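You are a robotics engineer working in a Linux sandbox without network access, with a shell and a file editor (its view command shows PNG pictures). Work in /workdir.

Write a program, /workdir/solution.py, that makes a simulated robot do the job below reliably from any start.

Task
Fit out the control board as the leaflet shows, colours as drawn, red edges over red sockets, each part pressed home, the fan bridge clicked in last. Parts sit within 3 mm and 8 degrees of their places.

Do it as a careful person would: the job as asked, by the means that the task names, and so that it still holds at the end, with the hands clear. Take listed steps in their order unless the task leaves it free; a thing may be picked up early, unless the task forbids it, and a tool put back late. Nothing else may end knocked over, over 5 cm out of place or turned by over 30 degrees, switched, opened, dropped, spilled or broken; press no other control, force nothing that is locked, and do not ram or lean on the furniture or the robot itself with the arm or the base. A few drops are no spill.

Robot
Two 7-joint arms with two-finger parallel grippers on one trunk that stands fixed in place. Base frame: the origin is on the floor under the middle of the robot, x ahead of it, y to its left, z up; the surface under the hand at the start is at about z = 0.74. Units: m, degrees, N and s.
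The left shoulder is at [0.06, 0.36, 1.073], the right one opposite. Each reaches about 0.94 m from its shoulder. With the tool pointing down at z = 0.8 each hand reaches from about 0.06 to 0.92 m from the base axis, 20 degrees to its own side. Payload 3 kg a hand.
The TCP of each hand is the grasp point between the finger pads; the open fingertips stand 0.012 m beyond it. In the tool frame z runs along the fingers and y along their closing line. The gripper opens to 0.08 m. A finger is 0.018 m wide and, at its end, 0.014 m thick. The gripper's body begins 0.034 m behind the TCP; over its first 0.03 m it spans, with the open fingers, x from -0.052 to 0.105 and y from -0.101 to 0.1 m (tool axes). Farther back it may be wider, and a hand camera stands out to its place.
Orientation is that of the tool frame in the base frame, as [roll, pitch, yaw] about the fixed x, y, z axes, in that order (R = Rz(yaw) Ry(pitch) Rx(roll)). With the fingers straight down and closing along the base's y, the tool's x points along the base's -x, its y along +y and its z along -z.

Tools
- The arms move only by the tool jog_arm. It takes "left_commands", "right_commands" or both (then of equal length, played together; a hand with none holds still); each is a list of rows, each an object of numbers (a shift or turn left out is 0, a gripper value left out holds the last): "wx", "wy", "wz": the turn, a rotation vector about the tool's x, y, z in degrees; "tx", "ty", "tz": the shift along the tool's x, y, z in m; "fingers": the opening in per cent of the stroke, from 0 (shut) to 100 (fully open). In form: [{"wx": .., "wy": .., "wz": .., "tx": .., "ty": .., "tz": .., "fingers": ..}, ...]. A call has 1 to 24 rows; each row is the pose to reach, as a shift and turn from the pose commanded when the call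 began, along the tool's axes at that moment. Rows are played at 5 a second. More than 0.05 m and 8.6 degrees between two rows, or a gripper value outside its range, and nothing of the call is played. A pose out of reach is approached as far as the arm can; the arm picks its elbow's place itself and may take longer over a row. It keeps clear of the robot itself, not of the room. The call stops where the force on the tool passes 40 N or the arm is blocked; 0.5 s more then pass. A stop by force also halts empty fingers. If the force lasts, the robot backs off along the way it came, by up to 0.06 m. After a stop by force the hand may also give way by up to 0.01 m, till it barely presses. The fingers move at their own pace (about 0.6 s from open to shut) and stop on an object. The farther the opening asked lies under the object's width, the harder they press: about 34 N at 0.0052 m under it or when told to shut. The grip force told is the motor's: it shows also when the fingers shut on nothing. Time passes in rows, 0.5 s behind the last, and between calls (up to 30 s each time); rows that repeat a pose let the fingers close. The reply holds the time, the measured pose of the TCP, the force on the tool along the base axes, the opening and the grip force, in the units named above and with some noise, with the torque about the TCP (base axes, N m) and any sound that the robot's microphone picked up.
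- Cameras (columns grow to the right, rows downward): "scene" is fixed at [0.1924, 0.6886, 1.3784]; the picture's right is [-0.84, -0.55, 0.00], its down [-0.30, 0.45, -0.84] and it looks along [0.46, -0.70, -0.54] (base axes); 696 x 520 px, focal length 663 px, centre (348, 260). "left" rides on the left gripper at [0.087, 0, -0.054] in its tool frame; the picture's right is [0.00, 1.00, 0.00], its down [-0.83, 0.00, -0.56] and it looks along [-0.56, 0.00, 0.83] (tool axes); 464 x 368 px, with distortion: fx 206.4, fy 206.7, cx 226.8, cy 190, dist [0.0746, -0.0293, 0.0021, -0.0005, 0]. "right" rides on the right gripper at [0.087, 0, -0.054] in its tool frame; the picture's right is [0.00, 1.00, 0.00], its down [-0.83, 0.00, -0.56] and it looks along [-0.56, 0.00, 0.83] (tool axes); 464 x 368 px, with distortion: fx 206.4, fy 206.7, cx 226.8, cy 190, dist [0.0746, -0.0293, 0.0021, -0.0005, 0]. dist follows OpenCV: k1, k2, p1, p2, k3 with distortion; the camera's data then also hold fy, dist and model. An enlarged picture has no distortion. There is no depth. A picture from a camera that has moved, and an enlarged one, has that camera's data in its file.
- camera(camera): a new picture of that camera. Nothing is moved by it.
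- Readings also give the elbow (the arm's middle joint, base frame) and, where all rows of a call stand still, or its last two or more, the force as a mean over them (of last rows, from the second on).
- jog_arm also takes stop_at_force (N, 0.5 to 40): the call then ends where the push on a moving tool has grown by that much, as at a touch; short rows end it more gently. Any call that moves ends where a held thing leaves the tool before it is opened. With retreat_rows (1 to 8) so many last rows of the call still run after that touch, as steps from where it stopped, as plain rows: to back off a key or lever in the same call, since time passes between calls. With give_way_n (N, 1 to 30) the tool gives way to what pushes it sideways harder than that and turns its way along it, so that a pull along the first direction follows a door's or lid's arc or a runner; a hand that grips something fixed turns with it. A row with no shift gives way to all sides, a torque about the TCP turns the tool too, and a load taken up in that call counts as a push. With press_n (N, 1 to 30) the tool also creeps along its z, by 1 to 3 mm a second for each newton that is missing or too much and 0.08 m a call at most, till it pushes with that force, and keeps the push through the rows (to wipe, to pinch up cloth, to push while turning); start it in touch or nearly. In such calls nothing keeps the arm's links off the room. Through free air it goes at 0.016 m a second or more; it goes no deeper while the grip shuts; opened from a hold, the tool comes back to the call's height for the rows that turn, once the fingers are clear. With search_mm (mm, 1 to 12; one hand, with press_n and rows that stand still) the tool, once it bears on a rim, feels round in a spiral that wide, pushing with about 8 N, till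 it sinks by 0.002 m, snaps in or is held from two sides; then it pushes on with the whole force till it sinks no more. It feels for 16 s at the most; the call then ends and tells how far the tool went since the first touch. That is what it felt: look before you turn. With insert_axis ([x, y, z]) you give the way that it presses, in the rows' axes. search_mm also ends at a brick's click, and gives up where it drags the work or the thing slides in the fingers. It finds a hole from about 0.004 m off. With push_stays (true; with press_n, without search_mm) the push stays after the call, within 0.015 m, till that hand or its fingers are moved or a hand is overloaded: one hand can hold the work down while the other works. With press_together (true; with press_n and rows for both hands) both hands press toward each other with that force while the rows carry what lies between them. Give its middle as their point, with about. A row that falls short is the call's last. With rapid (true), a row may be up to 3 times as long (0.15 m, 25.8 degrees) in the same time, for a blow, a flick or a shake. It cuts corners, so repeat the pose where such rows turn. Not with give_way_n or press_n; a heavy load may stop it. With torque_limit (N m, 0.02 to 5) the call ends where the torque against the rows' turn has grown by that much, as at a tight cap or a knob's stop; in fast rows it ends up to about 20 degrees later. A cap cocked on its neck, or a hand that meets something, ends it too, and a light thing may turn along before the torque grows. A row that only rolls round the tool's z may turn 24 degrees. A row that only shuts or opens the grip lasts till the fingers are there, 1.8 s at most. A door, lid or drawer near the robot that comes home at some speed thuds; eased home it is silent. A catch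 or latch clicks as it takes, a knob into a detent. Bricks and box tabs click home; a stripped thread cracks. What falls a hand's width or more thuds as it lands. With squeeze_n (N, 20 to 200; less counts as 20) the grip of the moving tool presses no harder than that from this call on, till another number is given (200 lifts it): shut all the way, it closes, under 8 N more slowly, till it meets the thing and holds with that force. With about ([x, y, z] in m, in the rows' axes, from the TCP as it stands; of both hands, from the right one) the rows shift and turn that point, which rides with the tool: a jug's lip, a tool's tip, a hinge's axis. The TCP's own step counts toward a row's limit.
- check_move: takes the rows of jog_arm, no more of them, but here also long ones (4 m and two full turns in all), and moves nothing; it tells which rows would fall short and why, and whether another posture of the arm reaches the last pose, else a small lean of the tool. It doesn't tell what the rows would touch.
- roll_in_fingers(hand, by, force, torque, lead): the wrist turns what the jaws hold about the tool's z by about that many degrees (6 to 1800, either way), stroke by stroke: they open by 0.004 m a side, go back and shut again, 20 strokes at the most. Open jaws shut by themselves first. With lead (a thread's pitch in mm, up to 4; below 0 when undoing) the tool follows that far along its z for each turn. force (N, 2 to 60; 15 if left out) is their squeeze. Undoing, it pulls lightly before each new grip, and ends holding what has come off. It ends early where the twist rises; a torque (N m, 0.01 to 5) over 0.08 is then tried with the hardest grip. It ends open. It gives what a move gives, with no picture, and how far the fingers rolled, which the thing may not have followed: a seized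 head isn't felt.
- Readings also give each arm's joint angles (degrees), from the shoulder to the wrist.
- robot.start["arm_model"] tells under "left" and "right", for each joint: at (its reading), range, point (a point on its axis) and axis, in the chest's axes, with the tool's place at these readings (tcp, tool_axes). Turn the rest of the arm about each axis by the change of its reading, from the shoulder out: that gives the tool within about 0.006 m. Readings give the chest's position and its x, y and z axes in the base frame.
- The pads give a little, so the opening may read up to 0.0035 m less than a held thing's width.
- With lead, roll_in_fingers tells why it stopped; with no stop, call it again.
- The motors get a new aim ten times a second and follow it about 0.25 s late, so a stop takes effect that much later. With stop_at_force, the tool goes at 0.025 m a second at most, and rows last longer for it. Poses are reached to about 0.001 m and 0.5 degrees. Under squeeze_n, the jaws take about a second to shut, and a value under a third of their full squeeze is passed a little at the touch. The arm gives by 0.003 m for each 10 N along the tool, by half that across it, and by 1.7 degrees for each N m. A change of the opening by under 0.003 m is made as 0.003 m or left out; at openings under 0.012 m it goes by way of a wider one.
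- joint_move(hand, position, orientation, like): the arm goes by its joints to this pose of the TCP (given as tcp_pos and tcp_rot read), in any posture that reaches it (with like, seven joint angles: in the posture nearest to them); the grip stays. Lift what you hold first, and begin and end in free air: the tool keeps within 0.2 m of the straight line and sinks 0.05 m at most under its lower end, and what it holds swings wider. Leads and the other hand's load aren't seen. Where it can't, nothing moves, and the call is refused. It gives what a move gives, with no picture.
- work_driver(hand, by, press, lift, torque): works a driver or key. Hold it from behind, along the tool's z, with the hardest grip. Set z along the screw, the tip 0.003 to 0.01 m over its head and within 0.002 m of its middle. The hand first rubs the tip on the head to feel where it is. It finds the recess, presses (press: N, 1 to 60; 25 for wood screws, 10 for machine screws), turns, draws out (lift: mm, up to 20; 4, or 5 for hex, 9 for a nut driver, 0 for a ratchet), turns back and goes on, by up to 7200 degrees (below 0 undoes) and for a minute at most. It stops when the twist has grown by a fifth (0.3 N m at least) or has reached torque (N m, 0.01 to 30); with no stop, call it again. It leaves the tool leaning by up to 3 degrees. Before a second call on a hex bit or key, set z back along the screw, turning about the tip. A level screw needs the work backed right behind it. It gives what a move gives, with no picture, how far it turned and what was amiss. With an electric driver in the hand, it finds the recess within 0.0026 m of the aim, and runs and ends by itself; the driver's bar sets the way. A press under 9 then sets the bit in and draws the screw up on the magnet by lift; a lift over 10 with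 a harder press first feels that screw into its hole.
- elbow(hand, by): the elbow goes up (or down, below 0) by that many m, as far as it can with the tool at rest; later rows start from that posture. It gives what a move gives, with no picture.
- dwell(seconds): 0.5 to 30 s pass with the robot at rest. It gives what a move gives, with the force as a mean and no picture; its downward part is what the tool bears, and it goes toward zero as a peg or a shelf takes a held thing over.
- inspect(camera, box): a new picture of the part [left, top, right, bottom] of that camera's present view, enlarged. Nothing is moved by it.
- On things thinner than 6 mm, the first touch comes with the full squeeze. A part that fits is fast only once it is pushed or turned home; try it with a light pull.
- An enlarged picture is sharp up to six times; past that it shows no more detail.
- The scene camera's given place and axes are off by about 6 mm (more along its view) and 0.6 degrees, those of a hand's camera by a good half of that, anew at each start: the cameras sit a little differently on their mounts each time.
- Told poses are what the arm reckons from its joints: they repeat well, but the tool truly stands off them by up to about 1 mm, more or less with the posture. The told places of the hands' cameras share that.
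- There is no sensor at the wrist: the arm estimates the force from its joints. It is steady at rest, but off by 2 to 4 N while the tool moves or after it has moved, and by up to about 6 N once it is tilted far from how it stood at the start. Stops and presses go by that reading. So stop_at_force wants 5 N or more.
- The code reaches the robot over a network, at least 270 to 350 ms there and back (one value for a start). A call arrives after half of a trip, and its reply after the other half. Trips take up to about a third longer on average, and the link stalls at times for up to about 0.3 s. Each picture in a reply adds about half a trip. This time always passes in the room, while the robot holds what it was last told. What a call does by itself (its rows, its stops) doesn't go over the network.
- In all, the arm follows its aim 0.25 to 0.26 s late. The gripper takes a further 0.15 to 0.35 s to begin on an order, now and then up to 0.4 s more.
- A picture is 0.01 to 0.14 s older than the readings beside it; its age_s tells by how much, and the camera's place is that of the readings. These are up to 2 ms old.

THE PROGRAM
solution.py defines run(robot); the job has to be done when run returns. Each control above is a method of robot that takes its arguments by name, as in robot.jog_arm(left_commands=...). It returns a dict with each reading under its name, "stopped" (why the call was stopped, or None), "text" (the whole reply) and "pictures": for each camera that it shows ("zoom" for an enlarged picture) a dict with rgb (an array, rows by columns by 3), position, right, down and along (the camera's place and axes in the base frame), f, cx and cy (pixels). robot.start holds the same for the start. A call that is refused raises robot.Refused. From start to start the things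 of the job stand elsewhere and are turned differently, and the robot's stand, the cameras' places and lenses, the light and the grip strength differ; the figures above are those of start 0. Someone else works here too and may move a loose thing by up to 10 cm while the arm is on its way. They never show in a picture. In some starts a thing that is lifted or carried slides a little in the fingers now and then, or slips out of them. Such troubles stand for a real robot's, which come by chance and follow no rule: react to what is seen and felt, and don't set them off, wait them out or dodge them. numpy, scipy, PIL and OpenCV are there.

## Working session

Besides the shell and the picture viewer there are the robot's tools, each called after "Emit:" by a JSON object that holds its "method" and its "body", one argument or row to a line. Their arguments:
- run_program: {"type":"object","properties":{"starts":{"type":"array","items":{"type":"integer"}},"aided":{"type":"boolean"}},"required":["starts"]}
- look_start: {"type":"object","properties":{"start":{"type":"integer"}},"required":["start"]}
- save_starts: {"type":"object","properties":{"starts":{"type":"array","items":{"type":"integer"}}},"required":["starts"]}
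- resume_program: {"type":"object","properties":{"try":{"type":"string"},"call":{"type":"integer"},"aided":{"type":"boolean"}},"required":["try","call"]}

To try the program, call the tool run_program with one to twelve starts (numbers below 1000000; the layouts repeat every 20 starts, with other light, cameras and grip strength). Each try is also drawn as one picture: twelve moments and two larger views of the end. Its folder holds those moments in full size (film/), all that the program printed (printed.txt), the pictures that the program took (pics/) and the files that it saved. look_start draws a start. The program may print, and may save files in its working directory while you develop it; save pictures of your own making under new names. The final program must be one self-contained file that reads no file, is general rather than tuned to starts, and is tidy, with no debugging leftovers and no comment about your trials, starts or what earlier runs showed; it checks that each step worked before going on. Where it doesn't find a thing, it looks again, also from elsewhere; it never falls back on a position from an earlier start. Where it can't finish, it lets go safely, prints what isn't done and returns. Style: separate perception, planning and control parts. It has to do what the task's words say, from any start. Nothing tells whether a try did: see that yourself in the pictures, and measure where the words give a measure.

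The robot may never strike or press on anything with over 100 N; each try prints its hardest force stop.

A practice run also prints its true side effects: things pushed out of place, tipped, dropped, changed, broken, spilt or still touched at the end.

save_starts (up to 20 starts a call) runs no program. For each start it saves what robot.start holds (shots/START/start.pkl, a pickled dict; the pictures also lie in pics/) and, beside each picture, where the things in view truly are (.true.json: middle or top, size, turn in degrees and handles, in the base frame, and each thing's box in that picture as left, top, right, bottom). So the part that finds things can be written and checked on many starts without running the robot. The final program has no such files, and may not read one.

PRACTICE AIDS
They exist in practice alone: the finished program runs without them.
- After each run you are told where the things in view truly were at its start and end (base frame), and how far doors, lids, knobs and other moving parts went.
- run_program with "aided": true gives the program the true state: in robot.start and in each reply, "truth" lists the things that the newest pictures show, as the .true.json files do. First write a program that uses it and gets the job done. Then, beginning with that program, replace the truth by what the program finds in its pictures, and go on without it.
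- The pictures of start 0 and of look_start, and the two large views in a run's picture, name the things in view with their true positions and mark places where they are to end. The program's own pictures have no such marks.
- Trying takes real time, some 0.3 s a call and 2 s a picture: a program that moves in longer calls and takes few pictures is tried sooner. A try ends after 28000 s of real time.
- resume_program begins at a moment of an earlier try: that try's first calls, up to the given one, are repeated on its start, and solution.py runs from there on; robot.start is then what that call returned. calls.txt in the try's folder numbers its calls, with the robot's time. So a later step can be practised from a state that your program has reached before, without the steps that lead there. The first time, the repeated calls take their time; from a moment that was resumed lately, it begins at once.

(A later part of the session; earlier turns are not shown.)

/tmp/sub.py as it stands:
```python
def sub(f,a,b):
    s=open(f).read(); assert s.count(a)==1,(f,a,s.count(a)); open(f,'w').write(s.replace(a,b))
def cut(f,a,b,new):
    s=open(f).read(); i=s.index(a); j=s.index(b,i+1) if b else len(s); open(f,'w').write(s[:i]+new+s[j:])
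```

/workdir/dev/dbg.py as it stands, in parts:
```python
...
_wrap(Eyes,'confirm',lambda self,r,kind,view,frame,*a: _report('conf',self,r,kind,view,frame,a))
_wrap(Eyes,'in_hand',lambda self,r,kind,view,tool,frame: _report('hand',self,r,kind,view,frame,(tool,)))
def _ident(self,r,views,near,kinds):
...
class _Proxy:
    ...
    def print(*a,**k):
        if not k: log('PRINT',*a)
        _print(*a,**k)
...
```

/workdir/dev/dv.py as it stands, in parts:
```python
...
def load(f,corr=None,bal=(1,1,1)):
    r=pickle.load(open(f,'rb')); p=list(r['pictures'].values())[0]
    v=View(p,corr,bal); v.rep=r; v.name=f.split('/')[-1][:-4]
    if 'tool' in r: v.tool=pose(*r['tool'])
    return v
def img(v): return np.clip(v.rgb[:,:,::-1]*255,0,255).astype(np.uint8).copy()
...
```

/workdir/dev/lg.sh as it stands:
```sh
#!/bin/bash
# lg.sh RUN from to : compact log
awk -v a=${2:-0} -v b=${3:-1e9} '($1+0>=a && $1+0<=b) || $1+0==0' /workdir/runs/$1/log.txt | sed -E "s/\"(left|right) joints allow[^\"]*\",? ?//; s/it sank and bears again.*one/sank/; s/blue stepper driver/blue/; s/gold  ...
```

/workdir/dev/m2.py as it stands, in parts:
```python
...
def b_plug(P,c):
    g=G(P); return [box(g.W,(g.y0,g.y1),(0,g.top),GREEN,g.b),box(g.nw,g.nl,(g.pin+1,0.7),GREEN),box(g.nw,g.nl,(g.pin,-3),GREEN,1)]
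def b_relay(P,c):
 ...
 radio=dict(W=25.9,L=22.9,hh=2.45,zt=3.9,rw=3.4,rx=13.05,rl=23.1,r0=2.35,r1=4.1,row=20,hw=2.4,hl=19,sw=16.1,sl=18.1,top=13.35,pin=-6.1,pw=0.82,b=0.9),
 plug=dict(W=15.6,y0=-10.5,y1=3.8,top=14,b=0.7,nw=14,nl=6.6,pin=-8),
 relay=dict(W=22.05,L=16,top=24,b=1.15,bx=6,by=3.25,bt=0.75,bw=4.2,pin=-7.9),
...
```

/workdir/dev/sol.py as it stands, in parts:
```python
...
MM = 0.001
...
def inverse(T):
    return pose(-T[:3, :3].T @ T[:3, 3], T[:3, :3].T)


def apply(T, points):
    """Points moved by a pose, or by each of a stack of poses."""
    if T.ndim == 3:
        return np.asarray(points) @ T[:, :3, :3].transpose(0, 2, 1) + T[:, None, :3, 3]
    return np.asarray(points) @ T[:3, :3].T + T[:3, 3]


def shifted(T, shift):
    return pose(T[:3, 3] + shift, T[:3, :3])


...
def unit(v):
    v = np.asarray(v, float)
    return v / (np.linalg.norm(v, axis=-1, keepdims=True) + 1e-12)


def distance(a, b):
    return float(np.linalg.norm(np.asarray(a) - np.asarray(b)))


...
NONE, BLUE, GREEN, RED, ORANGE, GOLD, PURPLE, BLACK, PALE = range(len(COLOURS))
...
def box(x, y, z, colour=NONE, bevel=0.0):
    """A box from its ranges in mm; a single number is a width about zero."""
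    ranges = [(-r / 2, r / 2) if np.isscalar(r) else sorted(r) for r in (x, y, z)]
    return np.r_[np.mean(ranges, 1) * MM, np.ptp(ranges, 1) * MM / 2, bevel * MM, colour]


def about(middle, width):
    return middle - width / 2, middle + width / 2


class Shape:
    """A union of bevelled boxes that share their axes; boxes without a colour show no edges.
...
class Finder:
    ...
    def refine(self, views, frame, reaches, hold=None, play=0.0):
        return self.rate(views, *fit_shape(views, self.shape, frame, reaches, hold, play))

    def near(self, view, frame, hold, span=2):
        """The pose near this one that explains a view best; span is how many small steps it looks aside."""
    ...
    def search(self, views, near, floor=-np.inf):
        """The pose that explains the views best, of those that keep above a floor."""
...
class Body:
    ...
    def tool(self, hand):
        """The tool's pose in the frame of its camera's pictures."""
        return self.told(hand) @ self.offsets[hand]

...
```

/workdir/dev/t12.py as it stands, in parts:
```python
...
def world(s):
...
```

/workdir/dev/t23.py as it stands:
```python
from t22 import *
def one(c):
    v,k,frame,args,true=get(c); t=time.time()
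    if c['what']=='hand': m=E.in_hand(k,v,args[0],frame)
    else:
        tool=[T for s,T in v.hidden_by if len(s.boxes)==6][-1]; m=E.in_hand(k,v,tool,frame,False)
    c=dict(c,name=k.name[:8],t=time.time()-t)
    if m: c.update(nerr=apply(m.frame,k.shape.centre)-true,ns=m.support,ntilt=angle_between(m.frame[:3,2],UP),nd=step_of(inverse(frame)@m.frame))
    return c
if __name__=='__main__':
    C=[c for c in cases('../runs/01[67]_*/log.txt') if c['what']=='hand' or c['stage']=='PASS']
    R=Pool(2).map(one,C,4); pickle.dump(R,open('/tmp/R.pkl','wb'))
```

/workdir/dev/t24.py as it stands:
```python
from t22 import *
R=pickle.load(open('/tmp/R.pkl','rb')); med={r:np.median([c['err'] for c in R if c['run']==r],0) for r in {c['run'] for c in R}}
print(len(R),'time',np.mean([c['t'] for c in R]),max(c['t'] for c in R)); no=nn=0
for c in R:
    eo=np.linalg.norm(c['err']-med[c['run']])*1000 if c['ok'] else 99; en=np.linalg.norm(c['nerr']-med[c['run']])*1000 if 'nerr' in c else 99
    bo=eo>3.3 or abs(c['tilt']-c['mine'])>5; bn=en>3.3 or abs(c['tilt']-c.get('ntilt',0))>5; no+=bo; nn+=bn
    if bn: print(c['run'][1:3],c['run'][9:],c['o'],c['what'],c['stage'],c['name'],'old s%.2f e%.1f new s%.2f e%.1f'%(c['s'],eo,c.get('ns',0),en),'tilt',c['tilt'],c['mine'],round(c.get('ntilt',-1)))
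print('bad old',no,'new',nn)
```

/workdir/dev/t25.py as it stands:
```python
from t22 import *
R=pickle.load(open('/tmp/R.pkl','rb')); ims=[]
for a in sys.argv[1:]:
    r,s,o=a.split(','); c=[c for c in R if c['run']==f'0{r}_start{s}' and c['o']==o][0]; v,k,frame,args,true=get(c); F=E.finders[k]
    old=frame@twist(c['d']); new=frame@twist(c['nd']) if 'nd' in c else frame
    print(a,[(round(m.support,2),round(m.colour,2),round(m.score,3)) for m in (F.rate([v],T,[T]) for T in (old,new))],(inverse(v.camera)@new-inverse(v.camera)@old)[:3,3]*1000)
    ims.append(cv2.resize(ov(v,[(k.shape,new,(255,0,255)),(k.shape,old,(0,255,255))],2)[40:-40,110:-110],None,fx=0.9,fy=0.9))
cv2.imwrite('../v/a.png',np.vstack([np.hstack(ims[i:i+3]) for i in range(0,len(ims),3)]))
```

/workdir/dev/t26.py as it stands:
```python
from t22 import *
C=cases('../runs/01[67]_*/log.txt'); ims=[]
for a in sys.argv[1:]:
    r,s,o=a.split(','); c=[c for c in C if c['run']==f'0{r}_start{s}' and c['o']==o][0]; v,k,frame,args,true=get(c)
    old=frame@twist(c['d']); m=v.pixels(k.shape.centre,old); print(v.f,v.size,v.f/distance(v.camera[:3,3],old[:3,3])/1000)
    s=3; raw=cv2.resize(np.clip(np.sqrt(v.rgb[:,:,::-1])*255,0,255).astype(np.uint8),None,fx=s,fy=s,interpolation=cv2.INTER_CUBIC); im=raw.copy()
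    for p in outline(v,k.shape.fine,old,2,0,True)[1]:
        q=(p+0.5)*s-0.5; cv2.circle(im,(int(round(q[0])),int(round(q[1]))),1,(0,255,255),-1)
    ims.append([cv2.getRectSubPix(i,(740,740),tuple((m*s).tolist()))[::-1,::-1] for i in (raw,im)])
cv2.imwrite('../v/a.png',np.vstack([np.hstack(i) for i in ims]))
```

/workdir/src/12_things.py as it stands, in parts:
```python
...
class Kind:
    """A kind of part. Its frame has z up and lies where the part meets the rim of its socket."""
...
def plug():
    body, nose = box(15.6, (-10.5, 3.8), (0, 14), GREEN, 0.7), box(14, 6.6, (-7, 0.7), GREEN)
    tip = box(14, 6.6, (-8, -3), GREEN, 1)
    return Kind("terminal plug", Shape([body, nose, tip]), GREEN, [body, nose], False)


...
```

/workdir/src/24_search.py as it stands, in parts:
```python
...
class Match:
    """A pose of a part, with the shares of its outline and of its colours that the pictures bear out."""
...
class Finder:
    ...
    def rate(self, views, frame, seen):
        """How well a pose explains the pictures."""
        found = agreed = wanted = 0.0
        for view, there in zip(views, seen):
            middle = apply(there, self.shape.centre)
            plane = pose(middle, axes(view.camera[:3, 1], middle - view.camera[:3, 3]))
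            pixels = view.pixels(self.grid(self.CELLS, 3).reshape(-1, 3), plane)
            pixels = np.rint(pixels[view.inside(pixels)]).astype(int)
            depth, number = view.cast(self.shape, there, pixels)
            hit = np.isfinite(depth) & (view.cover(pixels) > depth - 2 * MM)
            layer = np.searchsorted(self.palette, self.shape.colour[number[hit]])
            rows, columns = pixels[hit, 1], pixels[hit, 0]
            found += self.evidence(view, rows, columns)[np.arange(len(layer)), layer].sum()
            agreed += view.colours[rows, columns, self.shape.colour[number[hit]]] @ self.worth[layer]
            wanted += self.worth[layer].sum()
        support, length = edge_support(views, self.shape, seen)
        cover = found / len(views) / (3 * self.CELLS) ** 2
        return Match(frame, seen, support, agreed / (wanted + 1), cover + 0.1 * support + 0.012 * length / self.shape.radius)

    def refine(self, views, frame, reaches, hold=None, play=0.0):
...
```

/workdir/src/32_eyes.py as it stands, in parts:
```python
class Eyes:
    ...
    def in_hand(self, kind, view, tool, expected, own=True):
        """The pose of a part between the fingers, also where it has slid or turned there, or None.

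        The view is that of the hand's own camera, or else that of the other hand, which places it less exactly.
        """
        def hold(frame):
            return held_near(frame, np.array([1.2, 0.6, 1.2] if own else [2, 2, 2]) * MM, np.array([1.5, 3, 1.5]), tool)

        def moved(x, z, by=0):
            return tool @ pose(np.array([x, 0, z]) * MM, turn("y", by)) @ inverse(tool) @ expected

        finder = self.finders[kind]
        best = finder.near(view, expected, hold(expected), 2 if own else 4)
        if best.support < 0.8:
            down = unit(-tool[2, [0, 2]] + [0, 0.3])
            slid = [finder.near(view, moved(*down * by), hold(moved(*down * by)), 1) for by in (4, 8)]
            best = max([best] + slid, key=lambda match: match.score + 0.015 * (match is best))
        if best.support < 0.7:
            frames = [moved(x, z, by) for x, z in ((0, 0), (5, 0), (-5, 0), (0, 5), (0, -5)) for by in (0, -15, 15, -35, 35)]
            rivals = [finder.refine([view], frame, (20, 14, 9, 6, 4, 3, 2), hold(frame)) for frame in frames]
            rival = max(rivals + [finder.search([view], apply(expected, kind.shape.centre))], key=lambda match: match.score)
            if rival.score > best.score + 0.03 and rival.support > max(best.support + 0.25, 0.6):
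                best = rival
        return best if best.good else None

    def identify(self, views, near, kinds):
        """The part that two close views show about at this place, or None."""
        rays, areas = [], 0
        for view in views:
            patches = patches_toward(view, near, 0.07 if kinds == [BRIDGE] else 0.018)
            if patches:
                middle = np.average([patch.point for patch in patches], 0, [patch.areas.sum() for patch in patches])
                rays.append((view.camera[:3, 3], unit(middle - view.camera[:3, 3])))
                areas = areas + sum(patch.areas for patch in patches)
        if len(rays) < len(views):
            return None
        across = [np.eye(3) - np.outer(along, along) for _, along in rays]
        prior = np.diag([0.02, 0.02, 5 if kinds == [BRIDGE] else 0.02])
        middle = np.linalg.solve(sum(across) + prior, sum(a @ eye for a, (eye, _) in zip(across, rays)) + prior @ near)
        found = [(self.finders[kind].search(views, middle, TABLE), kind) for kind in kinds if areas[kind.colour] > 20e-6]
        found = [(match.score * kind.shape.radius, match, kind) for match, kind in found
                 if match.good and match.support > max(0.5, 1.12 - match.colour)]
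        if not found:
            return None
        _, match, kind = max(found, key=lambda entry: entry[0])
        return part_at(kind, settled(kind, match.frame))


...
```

View /workdir/v/a.png

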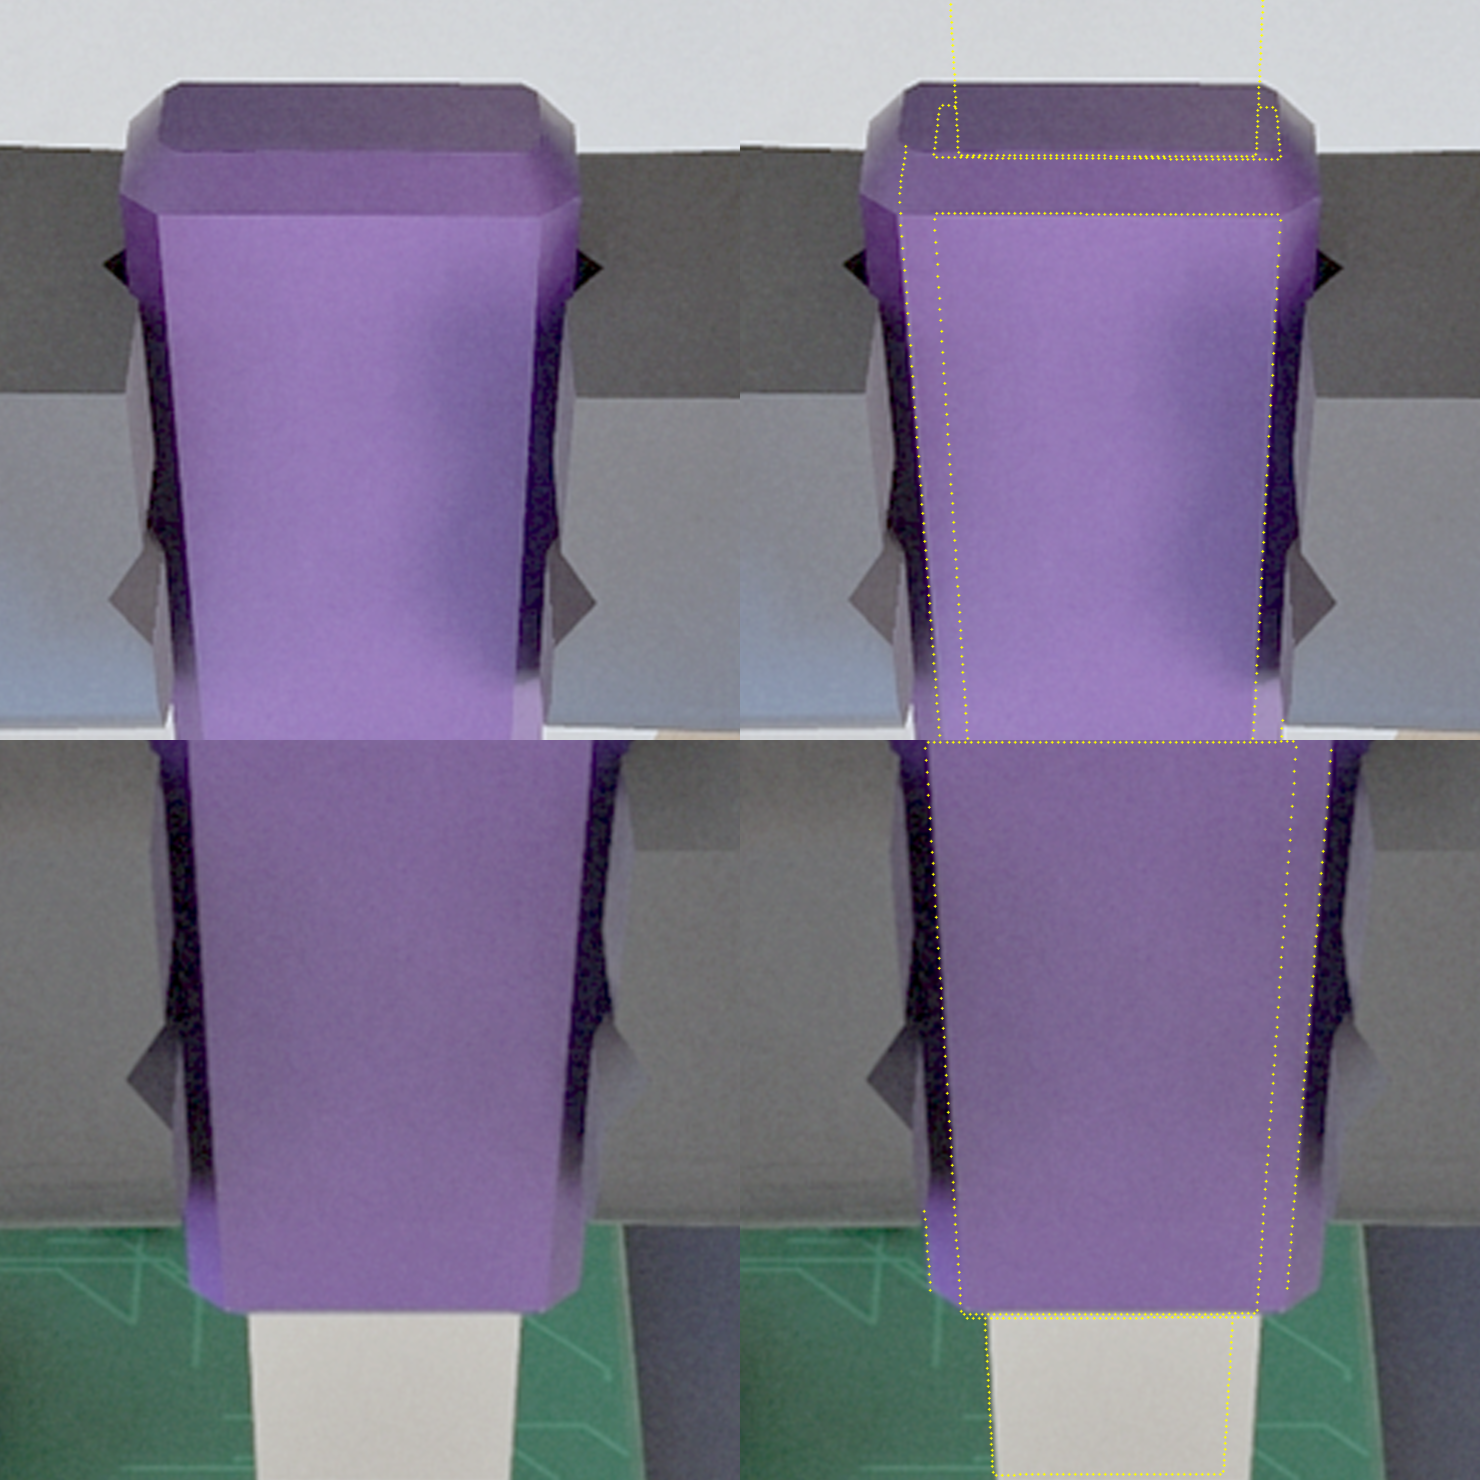

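```bash
cd /workdir; python - <<'E'
import sys; sys.path.insert(0,'/tmp')
from sub import *
f='src/24_search.py'
sub(f,'''        return Match(frame, seen, support, agreed / (wanted + 1), cover + 0.1 * support + 0.012 * length / self.shape.radius)
''','''        nearness = 0.13 / np.mean([distance(apply(frame, self.shape.centre), view.camera[:3, 3]) for view in views])
        score = cover * nearness ** 2 + 0.1 * support + 0.012 * length * nearness / self.shape.radius
        return Match(frame, seen, support, agreed / (wanted + 1), score)
''')
sub(f,'''        nearness = 0.13 /''','''        nearness = (0.13 + self.shape.radius) /''')
f='src/32_eyes.py'
sub(f,'if best.support < 0.8:','if best.support < 0.85:')
sub(f,'if best.support < 0.7:','if best.support < 0.75:')
sub(f,'rival.score > best.score + 0.03 and rival.support > max(best.support + 0.25, 0.6)','rival.score > best.score + 0.02 and rival.support > max(best.support + 0.1, 0.6)')
E
sed -i "s/lambda self,r,kind,view,tool,frame: _report('hand',self,r,kind,view,frame,(tool,))/lambda self,r,kind,view,tool,frame,own=True: _report('hand' if own else 'conf',self,r,kind,view,frame,(tool,))/" dev/dbg.py
dev/build.sh; cd dev; export OMP_NUM_THREADS=1 OPENBLAS_NUM_THREADS=1; (time timeout 1500 python t23.py) 2>&1 | tail -3; python t24.py
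```

```text
real	8m32.650s
user	16m18.879s
sys	0m6.180s
719 time 1.3814389828349023 5.900408029556274
16 5 o064 hand SEAT terminal old s0.72 e0.7 new s0.00 e99.0 tilt 0 0 -1
16 7 o073 hand SEAT terminal old s0.64 e1.4 new s0.45 e5.8 tilt 0 0 1
16 7 o096 hand SEAT firmware old s0.88 e0.8 new s0.65 e0.1 tilt 10 2 1
16 7 o098 hand SEAT firmware old s0.86 e1.0 new s0.60 e0.9 tilt 12 2 2
16 8 o026 conf PASS blue ste old s0.71 e1.6 new s0.62 e3.9 tilt 52 52 51
16 8 o030 hand SEAT blue ste old s0.67 e3.6 new s0.77 e3.3 tilt 11 10 12
16 8 o064 hand SEAT terminal old s0.83 e0.6 new s0.53 e7.8 tilt 0 0 1
16 8 o089 conf PASS firmware old s0.09 e99.0 new s0.54 e8.8 tilt 87 88 88
16 8 o090 hand PASS firmware old s0.81 e9.1 new s0.52 e11.3 tilt 87 89 88
16 8 o091 conf PASS firmware old s0.17 e99.0 new s0.00 e99.0 tilt 68 108 -1
16 8 o092 hand PASS firmware old s0.83 e9.5 new s0.51 e11.7 tilt 67 108 108
16 8 o093 conf PASS firmware old s0.22 e99.0 new s0.00 e99.0 tilt 107 68 -1
16 8 o094 hand PASS firmware old s0.85 e9.2 new s0.67 e10.8 tilt 107 68 55
16 9 o027 hand SEAT blue ste old s0.66 e2.3 new s0.76 e1.4 tilt 7 2 1
17 13 o071 hand SEAT terminal old s0.69 e0.3 new s0.65 e3.7 tilt 0 0 53
17 16 o074 hand SEAT terminal old s0.84 e0.7 new s0.58 e9.4 tilt 0 0 1
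17 16 o076 hand press terminal old s0.86 e0.9 new s0.58 e1.9 tilt 8 13 2
17 16 o079 hand press terminal old s0.83 e1.2 new s0.84 e1.2 tilt 8 3 3
17 16 o087 hand SEAT terminal old s0.61 e1.1 new s0.47 e5.8 tilt 0 1 1
17 16 o102 hand SEAT firmware old s0.89 e8.4 new s0.75 e8.5 tilt 1 1 1
17 16 o104 hand press firmware old s0.89 e9.1 new s0.74 e9.2 tilt 1 1 1
17 16 o105 hand SEAT firmware old s0.89 e8.6 new s0.70 e8.7 tilt 1 0 4
17 16 o107 hand press firmware old s0.84 e8.3 new s0.69 e8.3 tilt 2 1 1
17 16 o108 hand SEAT firmware old s0.83 e8.8 new s0.71 e8.4 tilt 2 0 5
17 16 o110 hand press firmware old s0.81 e10.1 new s0.75 e10.0 tilt 5 3 2
17 17 o025 hand PASS+ blue ste old s0.59 e1.9 new s0.63 e3.5 tilt 70 70 71
17 18 o108 conf PASS firmware old s0.19 e99.0 new s0.00 e99.0 tilt 87 87 -1
17 18 o109 hand PASS firmware old s0.68 e10.2 new s0.53 e11.0 tilt 87 87 81
17 18 o110 conf PASS firmware old s0.08 e99.0 new s0.56 e7.2 tilt 67 107 108
17 18 o111 hand PASS firmware old s0.66 e9.8 new s0.59 e10.6 tilt 67 106 104
17 3 o052 hand PICK+ radio mo old s0.04 e99.0 new s0.00 e99.0 tilt 0 1 -1
17 3 o094 hand SEAT red fuse old s0.48 e99.0 new s0.00 e99.0 tilt 1 0 -1
bad old 53 new 32
```

```bash
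cd /workdir/dev; python t25.py 16,5,o064 16,7,o073 16,8,o064 17,13,o071 17,16,o074 17,16,o076
```

```text
16,5,o064 [(0.72, np.float32(0.63), np.float64(0.066)), (0.73, np.float32(0.63), np.float64(0.068))] [-0.    0.2   0.25]
16,7,o073 [(0.63, np.float32(0.69), np.float64(0.057)), (0.45, np.float32(0.84), np.float64(0.126))] [-0.14 -4.94  5.11]
16,8,o064 [(0.82, np.float32(0.7), np.float64(0.125)), (0.53, np.float32(0.86), np.float64(0.141))] [ 0.04 -3.66  6.58]
17,13,o071 [(0.69, np.float32(0.63), np.float64(0.053)), (0.64, np.float32(0.87), np.float64(0.173))] [-2.15 -0.79  0.56]
17,16,o074 [(0.84, np.float32(0.62), np.float64(0.074)), (0.58, np.float32(0.87), np.float64(0.147))] [ 0.09 -5.43  7.06]
17,16,o076 [(0.87, np.float32(0.69), np.float64(0.149)), (0.58, np.float32(0.69), np.float64(0.112))] [ 0.19 -1.68 -0.58]
```

View /workdir/v/a.png

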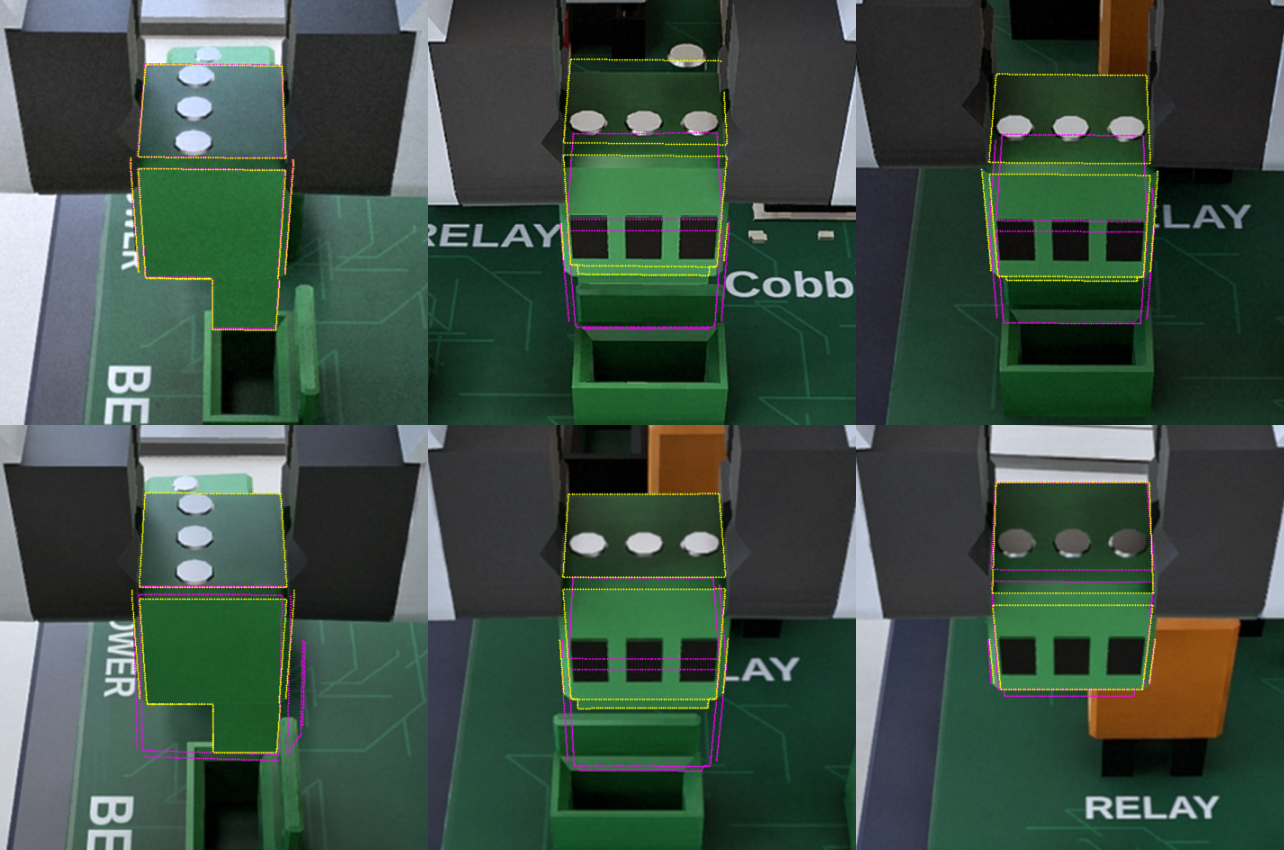

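```bash
cd /workdir; python - <<'E'
import sys; sys.path.insert(0,'/tmp')
from sub import *
f='dev/m2.py'
sub(f,"box(g.nw,g.nl,(g.pin,-3),GREEN,1)]","box(g.nw,g.nl,(g.pin,-3),GREEN,1)]+[box(about(n*g.px,g.ww),(g.wy,-9),(g.w0,g.w1),BLACK) for n in (-1,0,1)]+[box(about(n*g.px,g.sd),about(g.sy,g.sd),(12,g.st),PALE,0.0) for n in (-1,0,1)]")
sub(f,"nl=6.6,pin=-8)","nl=6.6,pin=-8,px=5.0,ww=3.5,wy=-10.6,w0=2.3,w1=7.2,sd=3.2,sy=-4.8,st=14.4)")
E
cd dev; export OMP_NUM_THREADS=1 OPENBLAS_NUM_THREADS=1; python m2.py plug;  python t26.py 17,16,o074 17,13,o071
```

```text
75
plug sup [0.59 0.72 0.87] W=15.61, y0=-10.50, y1=3.83, top=14.03, b=0.71, nw=14.02, nl=6.59, pin=-7.98, px=5.07, ww=3.41, wy=-10.41, w0=2.57, w1=7.23, sd=3.07, sy=-4.85, st=14.35
plug sup [0.69 0.76 0.9 ] W=15.62, y0=-10.50, y1=3.84, top=14.04, b=0.71, nw=14.03, nl=6.59, pin=-7.98, px=5.11, ww=3.41, wy=-10.41, w0=2.57, w1=7.23, sd=2.97, sy=-4.96, st=14.28
plug sup [0.71 0.76 0.9 ] W=15.63, y0=-10.51, y1=3.84, top=14.05, b=0.71, nw=14.04, nl=6.60, pin=-7.99, px=5.12, ww=3.41, wy=-10.41, w0=2.57, w1=7.23, sd=2.99, sy=-5.01, st=14.27
759.8 [464 374] 6.777283478719042
765.2 [464 374] 6.9904896630124025
```

View /workdir/v/a.png

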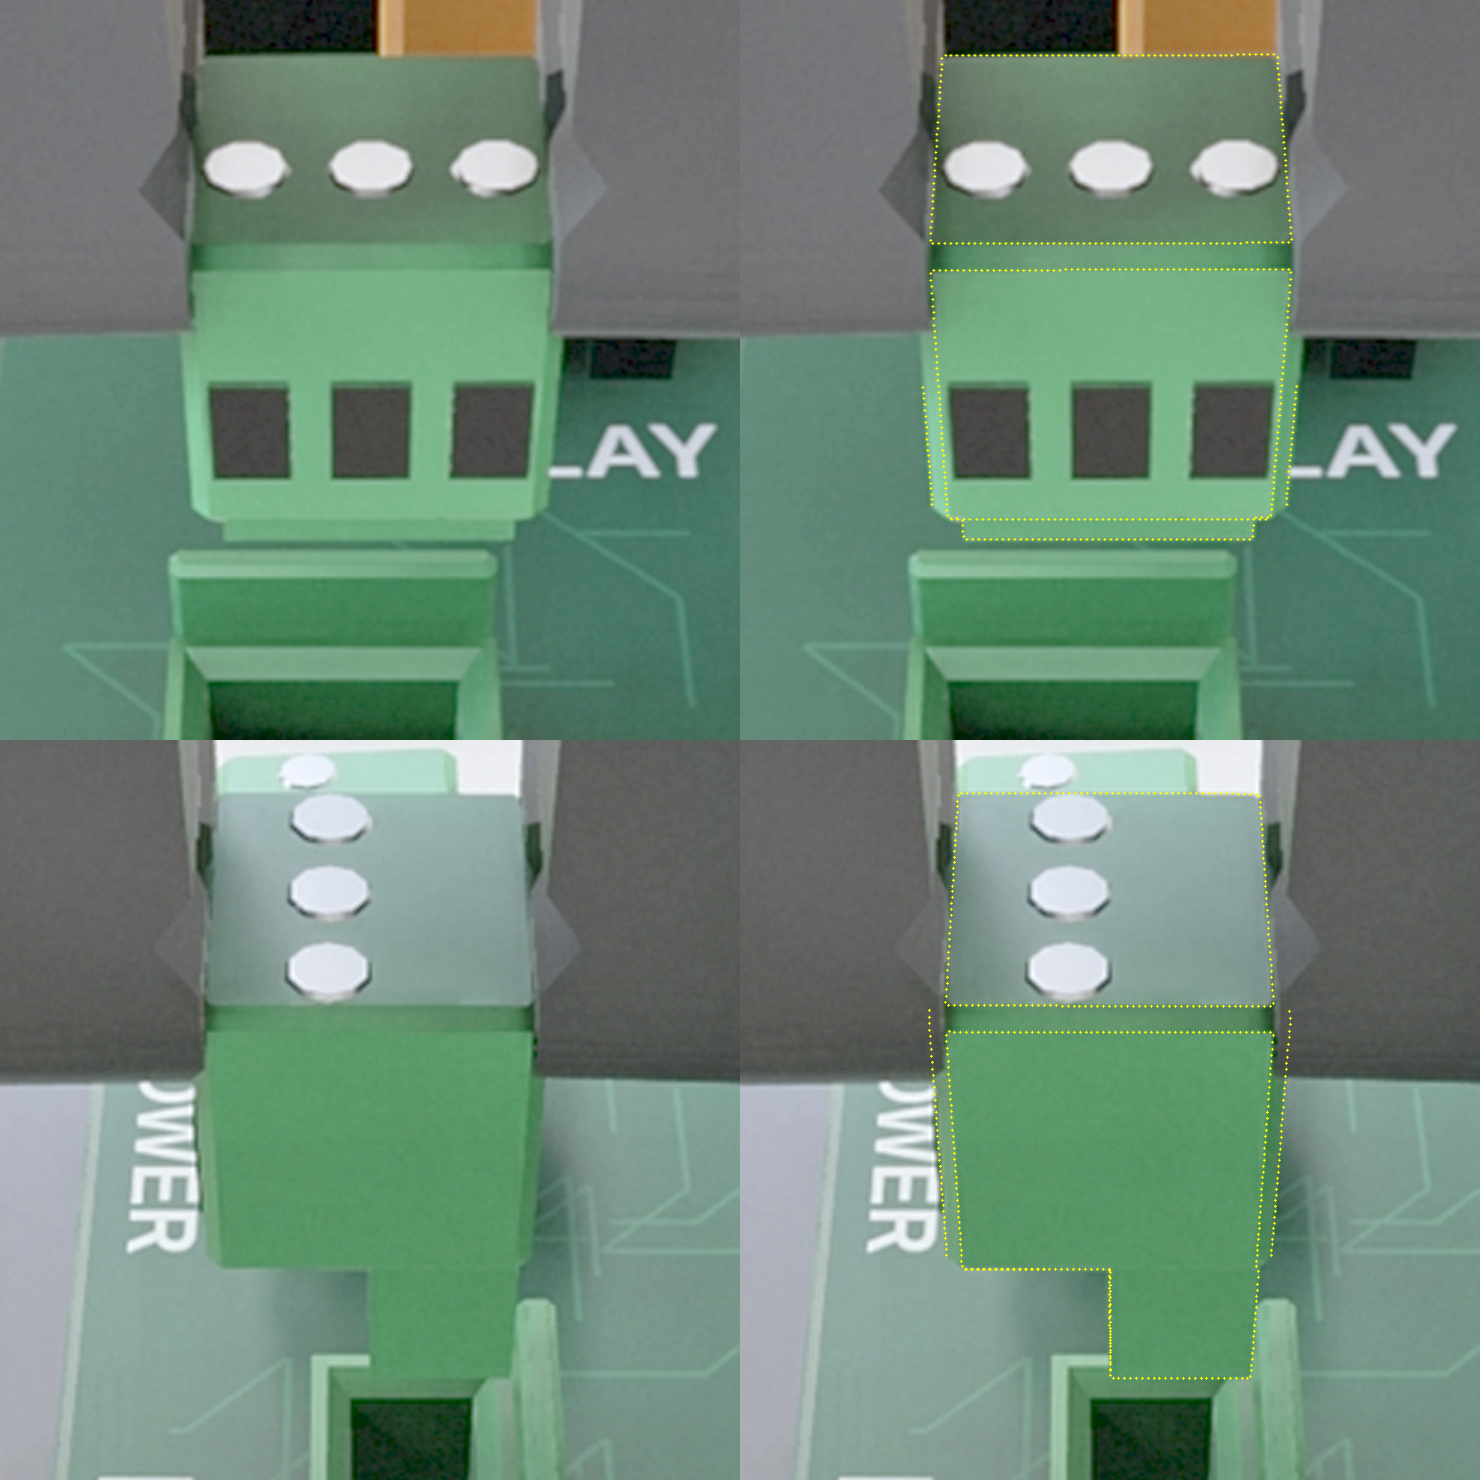

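```bash
cd /workdir; python - <<'E'
import sys; sys.path.insert(0,'/tmp')
from sub import *
f='src/12_things.py'
sub(f,'''    return Kind("terminal plug", Shape([body, nose, tip]), GREEN, [body, nose], False)''','''    windows = [box(about(x, 3.45), (-10.54, -9.8), (2.5, 7.2), BLACK) for x in (-5.1, 0, 5.1)]
    screws = [box(about(x, 3), about(-5, 3), (13.5, 14.3), PALE) for x in (-5.1, 0, 5.1)]
    return Kind("terminal plug", Shape([body, nose, tip] + windows + screws), GREEN, [body, nose], False)''')
f='src/32_eyes.py'
cut(f,'        finder = self.finders[kind]\n        best = finder.near','    def identify','''        def bettered(best, rivals, margin):
            rivals = [match for match in rivals if match.support > best.support + margin and match.score > best.score]
            return max(rivals, key=lambda match: match.score + 0.2 * match.support, default=best)

        finder = self.finders[kind]
        best = finder.near(view, expected, hold(expected), 2 if own else 4)
        if best.support < 0.85:
            down, sight = unit(-tool[2, [0, 2]] + [0, 0.3]), 6 * MM * unit(expected[:3, 3] - view.camera[:3, 3])
            frames = [moved(*4 * down), moved(*8 * down), shifted(expected, sight), shifted(expected, -sight)]
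            best = bettered(best, [finder.near(view, frame, hold(frame), 1) for frame in frames], 0.06)
        if best.support < 0.8:
            frames = [moved(x, z, by) for x, z in ((0, 0), (5, 0), (-5, 0), (0, 5), (0, -5)) for by in (0, -15, 15, -35, 35)]
            best = bettered(best, [finder.refine([view], frame, (20, 14, 9, 6, 4, 3, 2), hold(frame)) for frame in frames], 0.1)
        if best.support < 0.65:
            best = bettered(best, [finder.search([view], apply(expected, kind.shape.centre))], 0.15)
        return best if best.good else None

''')
E
dev/build.sh; cd dev; export OMP_NUM_THREADS=1 OPENBLAS_NUM_THREADS=1; (time timeout 570 python t23.py) 2>&1 | tail -3; python t24.py
```

```text
real	9m30.014s
user	0m2.522s
sys	0m0.373s
719 time 1.3814389828349023 5.900408029556274
16 5 o064 hand SEAT terminal old s0.72 e0.7 new s0.00 e99.0 tilt 0 0 -1
16 7 o073 hand SEAT terminal old s0.64 e1.4 new s0.45 e5.8 tilt 0 0 1
16 7 o096 hand SEAT firmware old s0.88 e0.8 new s0.65 e0.1 tilt 10 2 1
16 7 o098 hand SEAT firmware old s0.86 e1.0 new s0.60 e0.9 tilt 12 2 2
16 8 o026 conf PASS blue ste old s0.71 e1.6 new s0.62 e3.9 tilt 52 52 51
16 8 o030 hand SEAT blue ste old s0.67 e3.6 new s0.77 e3.3 tilt 11 10 12
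16 8 o064 hand SEAT terminal old s0.83 e0.6 new s0.53 e7.8 tilt 0 0 1
16 8 o089 conf PASS firmware old s0.09 e99.0 new s0.54 e8.8 tilt 87 88 88
16 8 o090 hand PASS firmware old s0.81 e9.1 new s0.52 e11.3 tilt 87 89 88
16 8 o091 conf PASS firmware old s0.17 e99.0 new s0.00 e99.0 tilt 68 108 -1
16 8 o092 hand PASS firmware old s0.83 e9.5 new s0.51 e11.7 tilt 67 108 108
16 8 o093 conf PASS firmware old s0.22 e99.0 new s0.00 e99.0 tilt 107 68 -1
16 8 o094 hand PASS firmware old s0.85 e9.2 new s0.67 e10.8 tilt 107 68 55
16 9 o027 hand SEAT blue ste old s0.66 e2.3 new s0.76 e1.4 tilt 7 2 1
17 13 o071 hand SEAT terminal old s0.69 e0.3 new s0.65 e3.7 tilt 0 0 53
17 16 o074 hand SEAT terminal old s0.84 e0.7 new s0.58 e9.4 tilt 0 0 1
17 16 o076 hand press terminal old s0.86 e0.9 new s0.58 e1.9 tilt 8 13 2
17 16 o079 hand press terminal old s0.83 e1.2 new s0.84 e1.2 tilt 8 3 3
17 16 o087 hand SEAT terminal old s0.61 e1.1 new s0.47 e5.8 tilt 0 1 1
17 16 o102 hand SEAT firmware old s0.89 e8.4 new s0.75 e8.5 tilt 1 1 1
17 16 o104 hand press firmware old s0.89 e9.1 new s0.74 e9.2 tilt 1 1 1
17 16 o105 hand SEAT firmware old s0.89 e8.6 new s0.70 e8.7 tilt 1 0 4
17 16 o107 hand press firmware old s0.84 e8.3 new s0.69 e8.3 tilt 2 1 1
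17 16 o108 hand SEAT firmware old s0.83 e8.8 new s0.71 e8.4 tilt 2 0 5
17 16 o110 hand press firmware old s0.81 e10.1 new s0.75 e10.0 tilt 5 3 2
17 17 o025 hand PASS+ blue ste old s0.59 e1.9 new s0.63 e3.5 tilt 70 70 71
17 18 o108 conf PASS firmware old s0.19 e99.0 new s0.00 e99.0 tilt 87 87 -1
17 18 o109 hand PASS firmware old s0.68 e10.2 new s0.53 e11.0 tilt 87 87 81
17 18 o110 conf PASS firmware old s0.08 e99.0 new s0.56 e7.2 tilt 67 107 108
17 18 o111 hand PASS firmware old s0.66 e9.8 new s0.59 e10.6 tilt 67 106 104
17 3 o052 hand PICK+ radio mo old s0.04 e99.0 new s0.00 e99.0 tilt 0 1 -1
17 3 o094 hand SEAT red fuse old s0.48 e99.0 new s0.00 e99.0 tilt 1 0 -1
bad old 53 new 32
```

```bash
cd /workdir/dev; export OMP_NUM_THREADS=1 OPENBLAS_NUM_THREADS=1; rm /tmp/R.pkl; (setsid nohup python t23.py > /tmp/t23.txt 2>&1 &); cat t12.py; ls ../runs/015_start0 | head -5; ./lg.sh 015_start0 | grep -n -i -A25 "PICK relay" | head -70
```

```text
from dv import *
from multiprocessing import Pool
cal0=pickle.load(open('calib0.pkl','rb')); P=pickle.load(open('parts.pkl','rb')); KN={k.name:k for k in STEPS}
def yaw(T): return np.degrees(np.arctan2(T[1,0],T[0,0]))
def world(s):
    st=pickle.load(open(f'../shots/{s}/start.pkl','rb')); chest=pose(st['chest position'],np.transpose(st['chest axes']))
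    arms={h:Arm(st['arm_model'][h],chest) for h in HANDS}
    T=list(pickle.load(open(f'../data/{s}/truth.pkl','rb')).values()); tr=[t for t in T if t['name']=='leaflet'][0]
    B=cal0[s,'right'][1]; sc=Scene(Thing(board_shape((RED,GOLD)),pose([*B[:2,3],TABLE],turn('z',yaw(B)))),Thing(LEAFLET,pose([*tr['centre'][:2],0.74],turn('z',tr['yaw']))@pose([0,-0.0975,0])@LEAFLET_LEAN))
    for h in HANDS:
        t=[t for t in T if t['name']=='parts holder' and (t['size'][2]<0.015)==(h=='left')][0]
        sc.holders.append(Thing(holder_shape(h),pose([*t['centre'][:2],TABLE],turn('z',t['yaw']))))
    for r in P:
        if r[0]==s:
            k=KN[r[2]]; F=r[8]; low=apply(F,k.shape.corners)[:,2].min()-TABLE
            if low<0.003: F=shifted(F,[0,0,-low])
            sc.loose.append(part_at(k,F))
    return arms,sc
SOCK=[0,1,3,2,4,5,6,7,9,8,10,11]
def desc(p,part):
    g=p.grip; return f'{p.stance.hand[0]} w{g.width*1000:.0f} lean{lean_of(p.stance.tool):.0f} own{lean_of(g.tool):.0f} m{g.merit:.2f} st{p.stance.strain:.1f}'
def one(s):
    arms,sc=world(s); pl=Planner(arms,sc); out=[]
    for k,n in zip(STEPS,SOCK):
        part=[p for p in sc.loose if p.kind is k][0]; t0=time.time(); o=f'{s:2d} {k.name[:12]:12s} tilt{angle_between(part.frame[:3,2],UP):4.0f} '
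        p=pl.direct_pick(part,n)
        if p: o+='DIRECT '+desc(p,part)
        else:
            p=pl.passing_pick(part,n)
            if p:
                sc.loose.remove(part); m=pl.handover(p.stance.hand,k,p.grip,n); sc.loose.append(part)
                o+='PASS '+desc(p,part)+f' | top w{m.top.width*1000:.0f} ax{np.abs(m.top.tool[:3,1]).argmax()} tip{(m.top.tool[2,3]-FINGERTIP)*1000:.1f} m{m.top.merit:.2f} z{m.giver.tool[2,3]:.2f} st{m.giver.strain:.1f},{m.taker.strain:.1f}'
            else:
                o+='NONE at %s'%(apply(inverse(sc.board.frame),part.middle).round(3).tolist()); p=pl.any_pick(part)
                if p:
                    o+=' ANY '+desc(p,part)+' close %s'%p.grip.tool[:3,1]; sc.loose.remove(part); st=pl.putting_down(p.stance.hand,k,p.grip); sc.loose.append(part)
                    if st:
                        part.frame=st.tool@inverse(p.grip.tool); q=pl.pick(part,n); o+=' -> %s tilt %.0f then %.2f'%(apply(inverse(sc.board.frame),part.middle),angle_between(part.frame[:3,2],UP),q.merit if q else -9)
        out.append(o+' t%.1f'%(time.time()-t0)); sc.loose.remove(part); sc.seated.append(part_at(k,sc.socket(n)))
    return out
if __name__=='__main__':
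    for oo in Pool(2).map(one,eval(sys.argv[1])): print('\n'.join(oo))
calls.txt
film
film.png
log.txt
o001_board.jpg
147: 660.8 PICK relay left w22.1 lean1 own0 m1.24 at [ 0.  0. 26.] close [-1.  0.  0.]
148- 670.8   confirm relay OK o056_conf s0.89 c0.97 [0.1 0.5 0.3] [-0.2  0.2 -0.1]
149- 675.8   closed left 0.021 34.4 [0.3, -0.6, 0.2]
150- 678.6   confirm relay OK o057_conf s0.81 c0.98 [ 0.1 -1.7 -1.5] [ 0.5 -0.6 -0. ]
151- 678.6 SEAT left 5
152- 683.4   confirm relay OK o058_conf s0.85 c0.97 [-0.  -0.4  0. ] [-1.1  0.1 -0.2]
153- 683.4   board o059_board False s0.20
154- 683.4 PRINT trouble: the board does not show clearly
155- 683.4 SEAT left 5
156- 687.6   confirm relay OK o060_conf s0.86 c0.96 [-0.  -0.2  0. ] [-0.4  0.   0.1]
157- 687.6   board o061_board False s0.21
158- 687.6 PRINT trouble: the board does not show clearly
159- 687.6 SEAT left 5
160- 692.0   confirm relay OK o062_conf s0.86 c0.97 [-0.  -0.2  0. ] [-0.6  0.   0. ]
161- 692.0   board o063_board False s0.25
162- 692.0 PRINT trouble: the board does not show clearly
163- 692.0 SEAT left 5
164- 696.5   confirm relay OK o064_conf s0.85 c0.96 [-0.  -0.2  0. ] [-0.6  0.1  0.1]
165- 696.5   board o065_board False s0.22
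166- 696.5 PRINT trouble: the board does not show clearly
167- 696.5 SEAT left 5
168- 700.9   confirm relay OK o066_conf s0.84 c0.96 [-0.  -0.2  0.1] [-0.6  0.1  0.1]
169- 700.9   board o067_board False s0.24
170- 700.9 PRINT trouble: the board does not show clearly
171- 706.1 END real 366
```

```bash
cd /workdir/dev; python - <<'E'
import cv2,glob
for s in (1,11): print([f.split('/')[-1] for f in sorted(glob.glob(f'../data/{s}/*'))][:12])
E
cat > t27.py <<'E'
from t12 import *
ims=[]
for s,at in ((1,(-0.225,-0.062)),(11,(-0.047,0.099))):
    arms,sc=world(s); part=min(sc.loose,key=lambda p:distance(apply(inverse(sc.board.frame),p.middle)[:2],at))
    r=[r for r in P if r[0]==s and distance(r[8][:3,3],part.frame[:3,3])<0.004][0]; print(s,r[:5],apply(inverse(sc.board.frame),part.middle))
    for j in (0,1): ims.append(img(load(f'../data/{s}/{r[1]}_{j}.pkl'))[::-1,::-1])
    im=cv2.imread(f'../shots/{s}/pics/000_scene.png'); ims.append(cv2.resize(im,ims[-1].shape[1::-1]))
cv2.imwrite('../v/a.png',np.vstack([np.hstack([cv2.resize(i,(464,368)) for i in ims[k:k+3]]) for k in (0,3)]))
E
python t27.py
```

```text
['calls.txt', 'film', 'film.png', 'first.pkl', 'first_right.png', 'left_board0.pkl', 'left_board0_zoom.png', 'left_board1.pkl', 'left_board1_zoom.png', 'left_board2.pkl', 'left_board2_zoom.png', 'left_leaf.pkl']
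['calls.txt', 'film', 'film.png', 'first.pkl', 'first_right.png', 'left_board0.pkl', 'left_board0_zoom.png', 'left_board1.pkl', 'left_board1_zoom.png', 'left_board2.pkl', 'left_board2_zoom.png', 'left_leaf.pkl']
1 (1, 'p03', 'blue stepper driver', 106, 105.26780292635333) [-0.23 -0.06  0.01]
11 (11, 'p02', 'relay', 90, 89.59309878420339) [-0.05  0.1   0.01]
```

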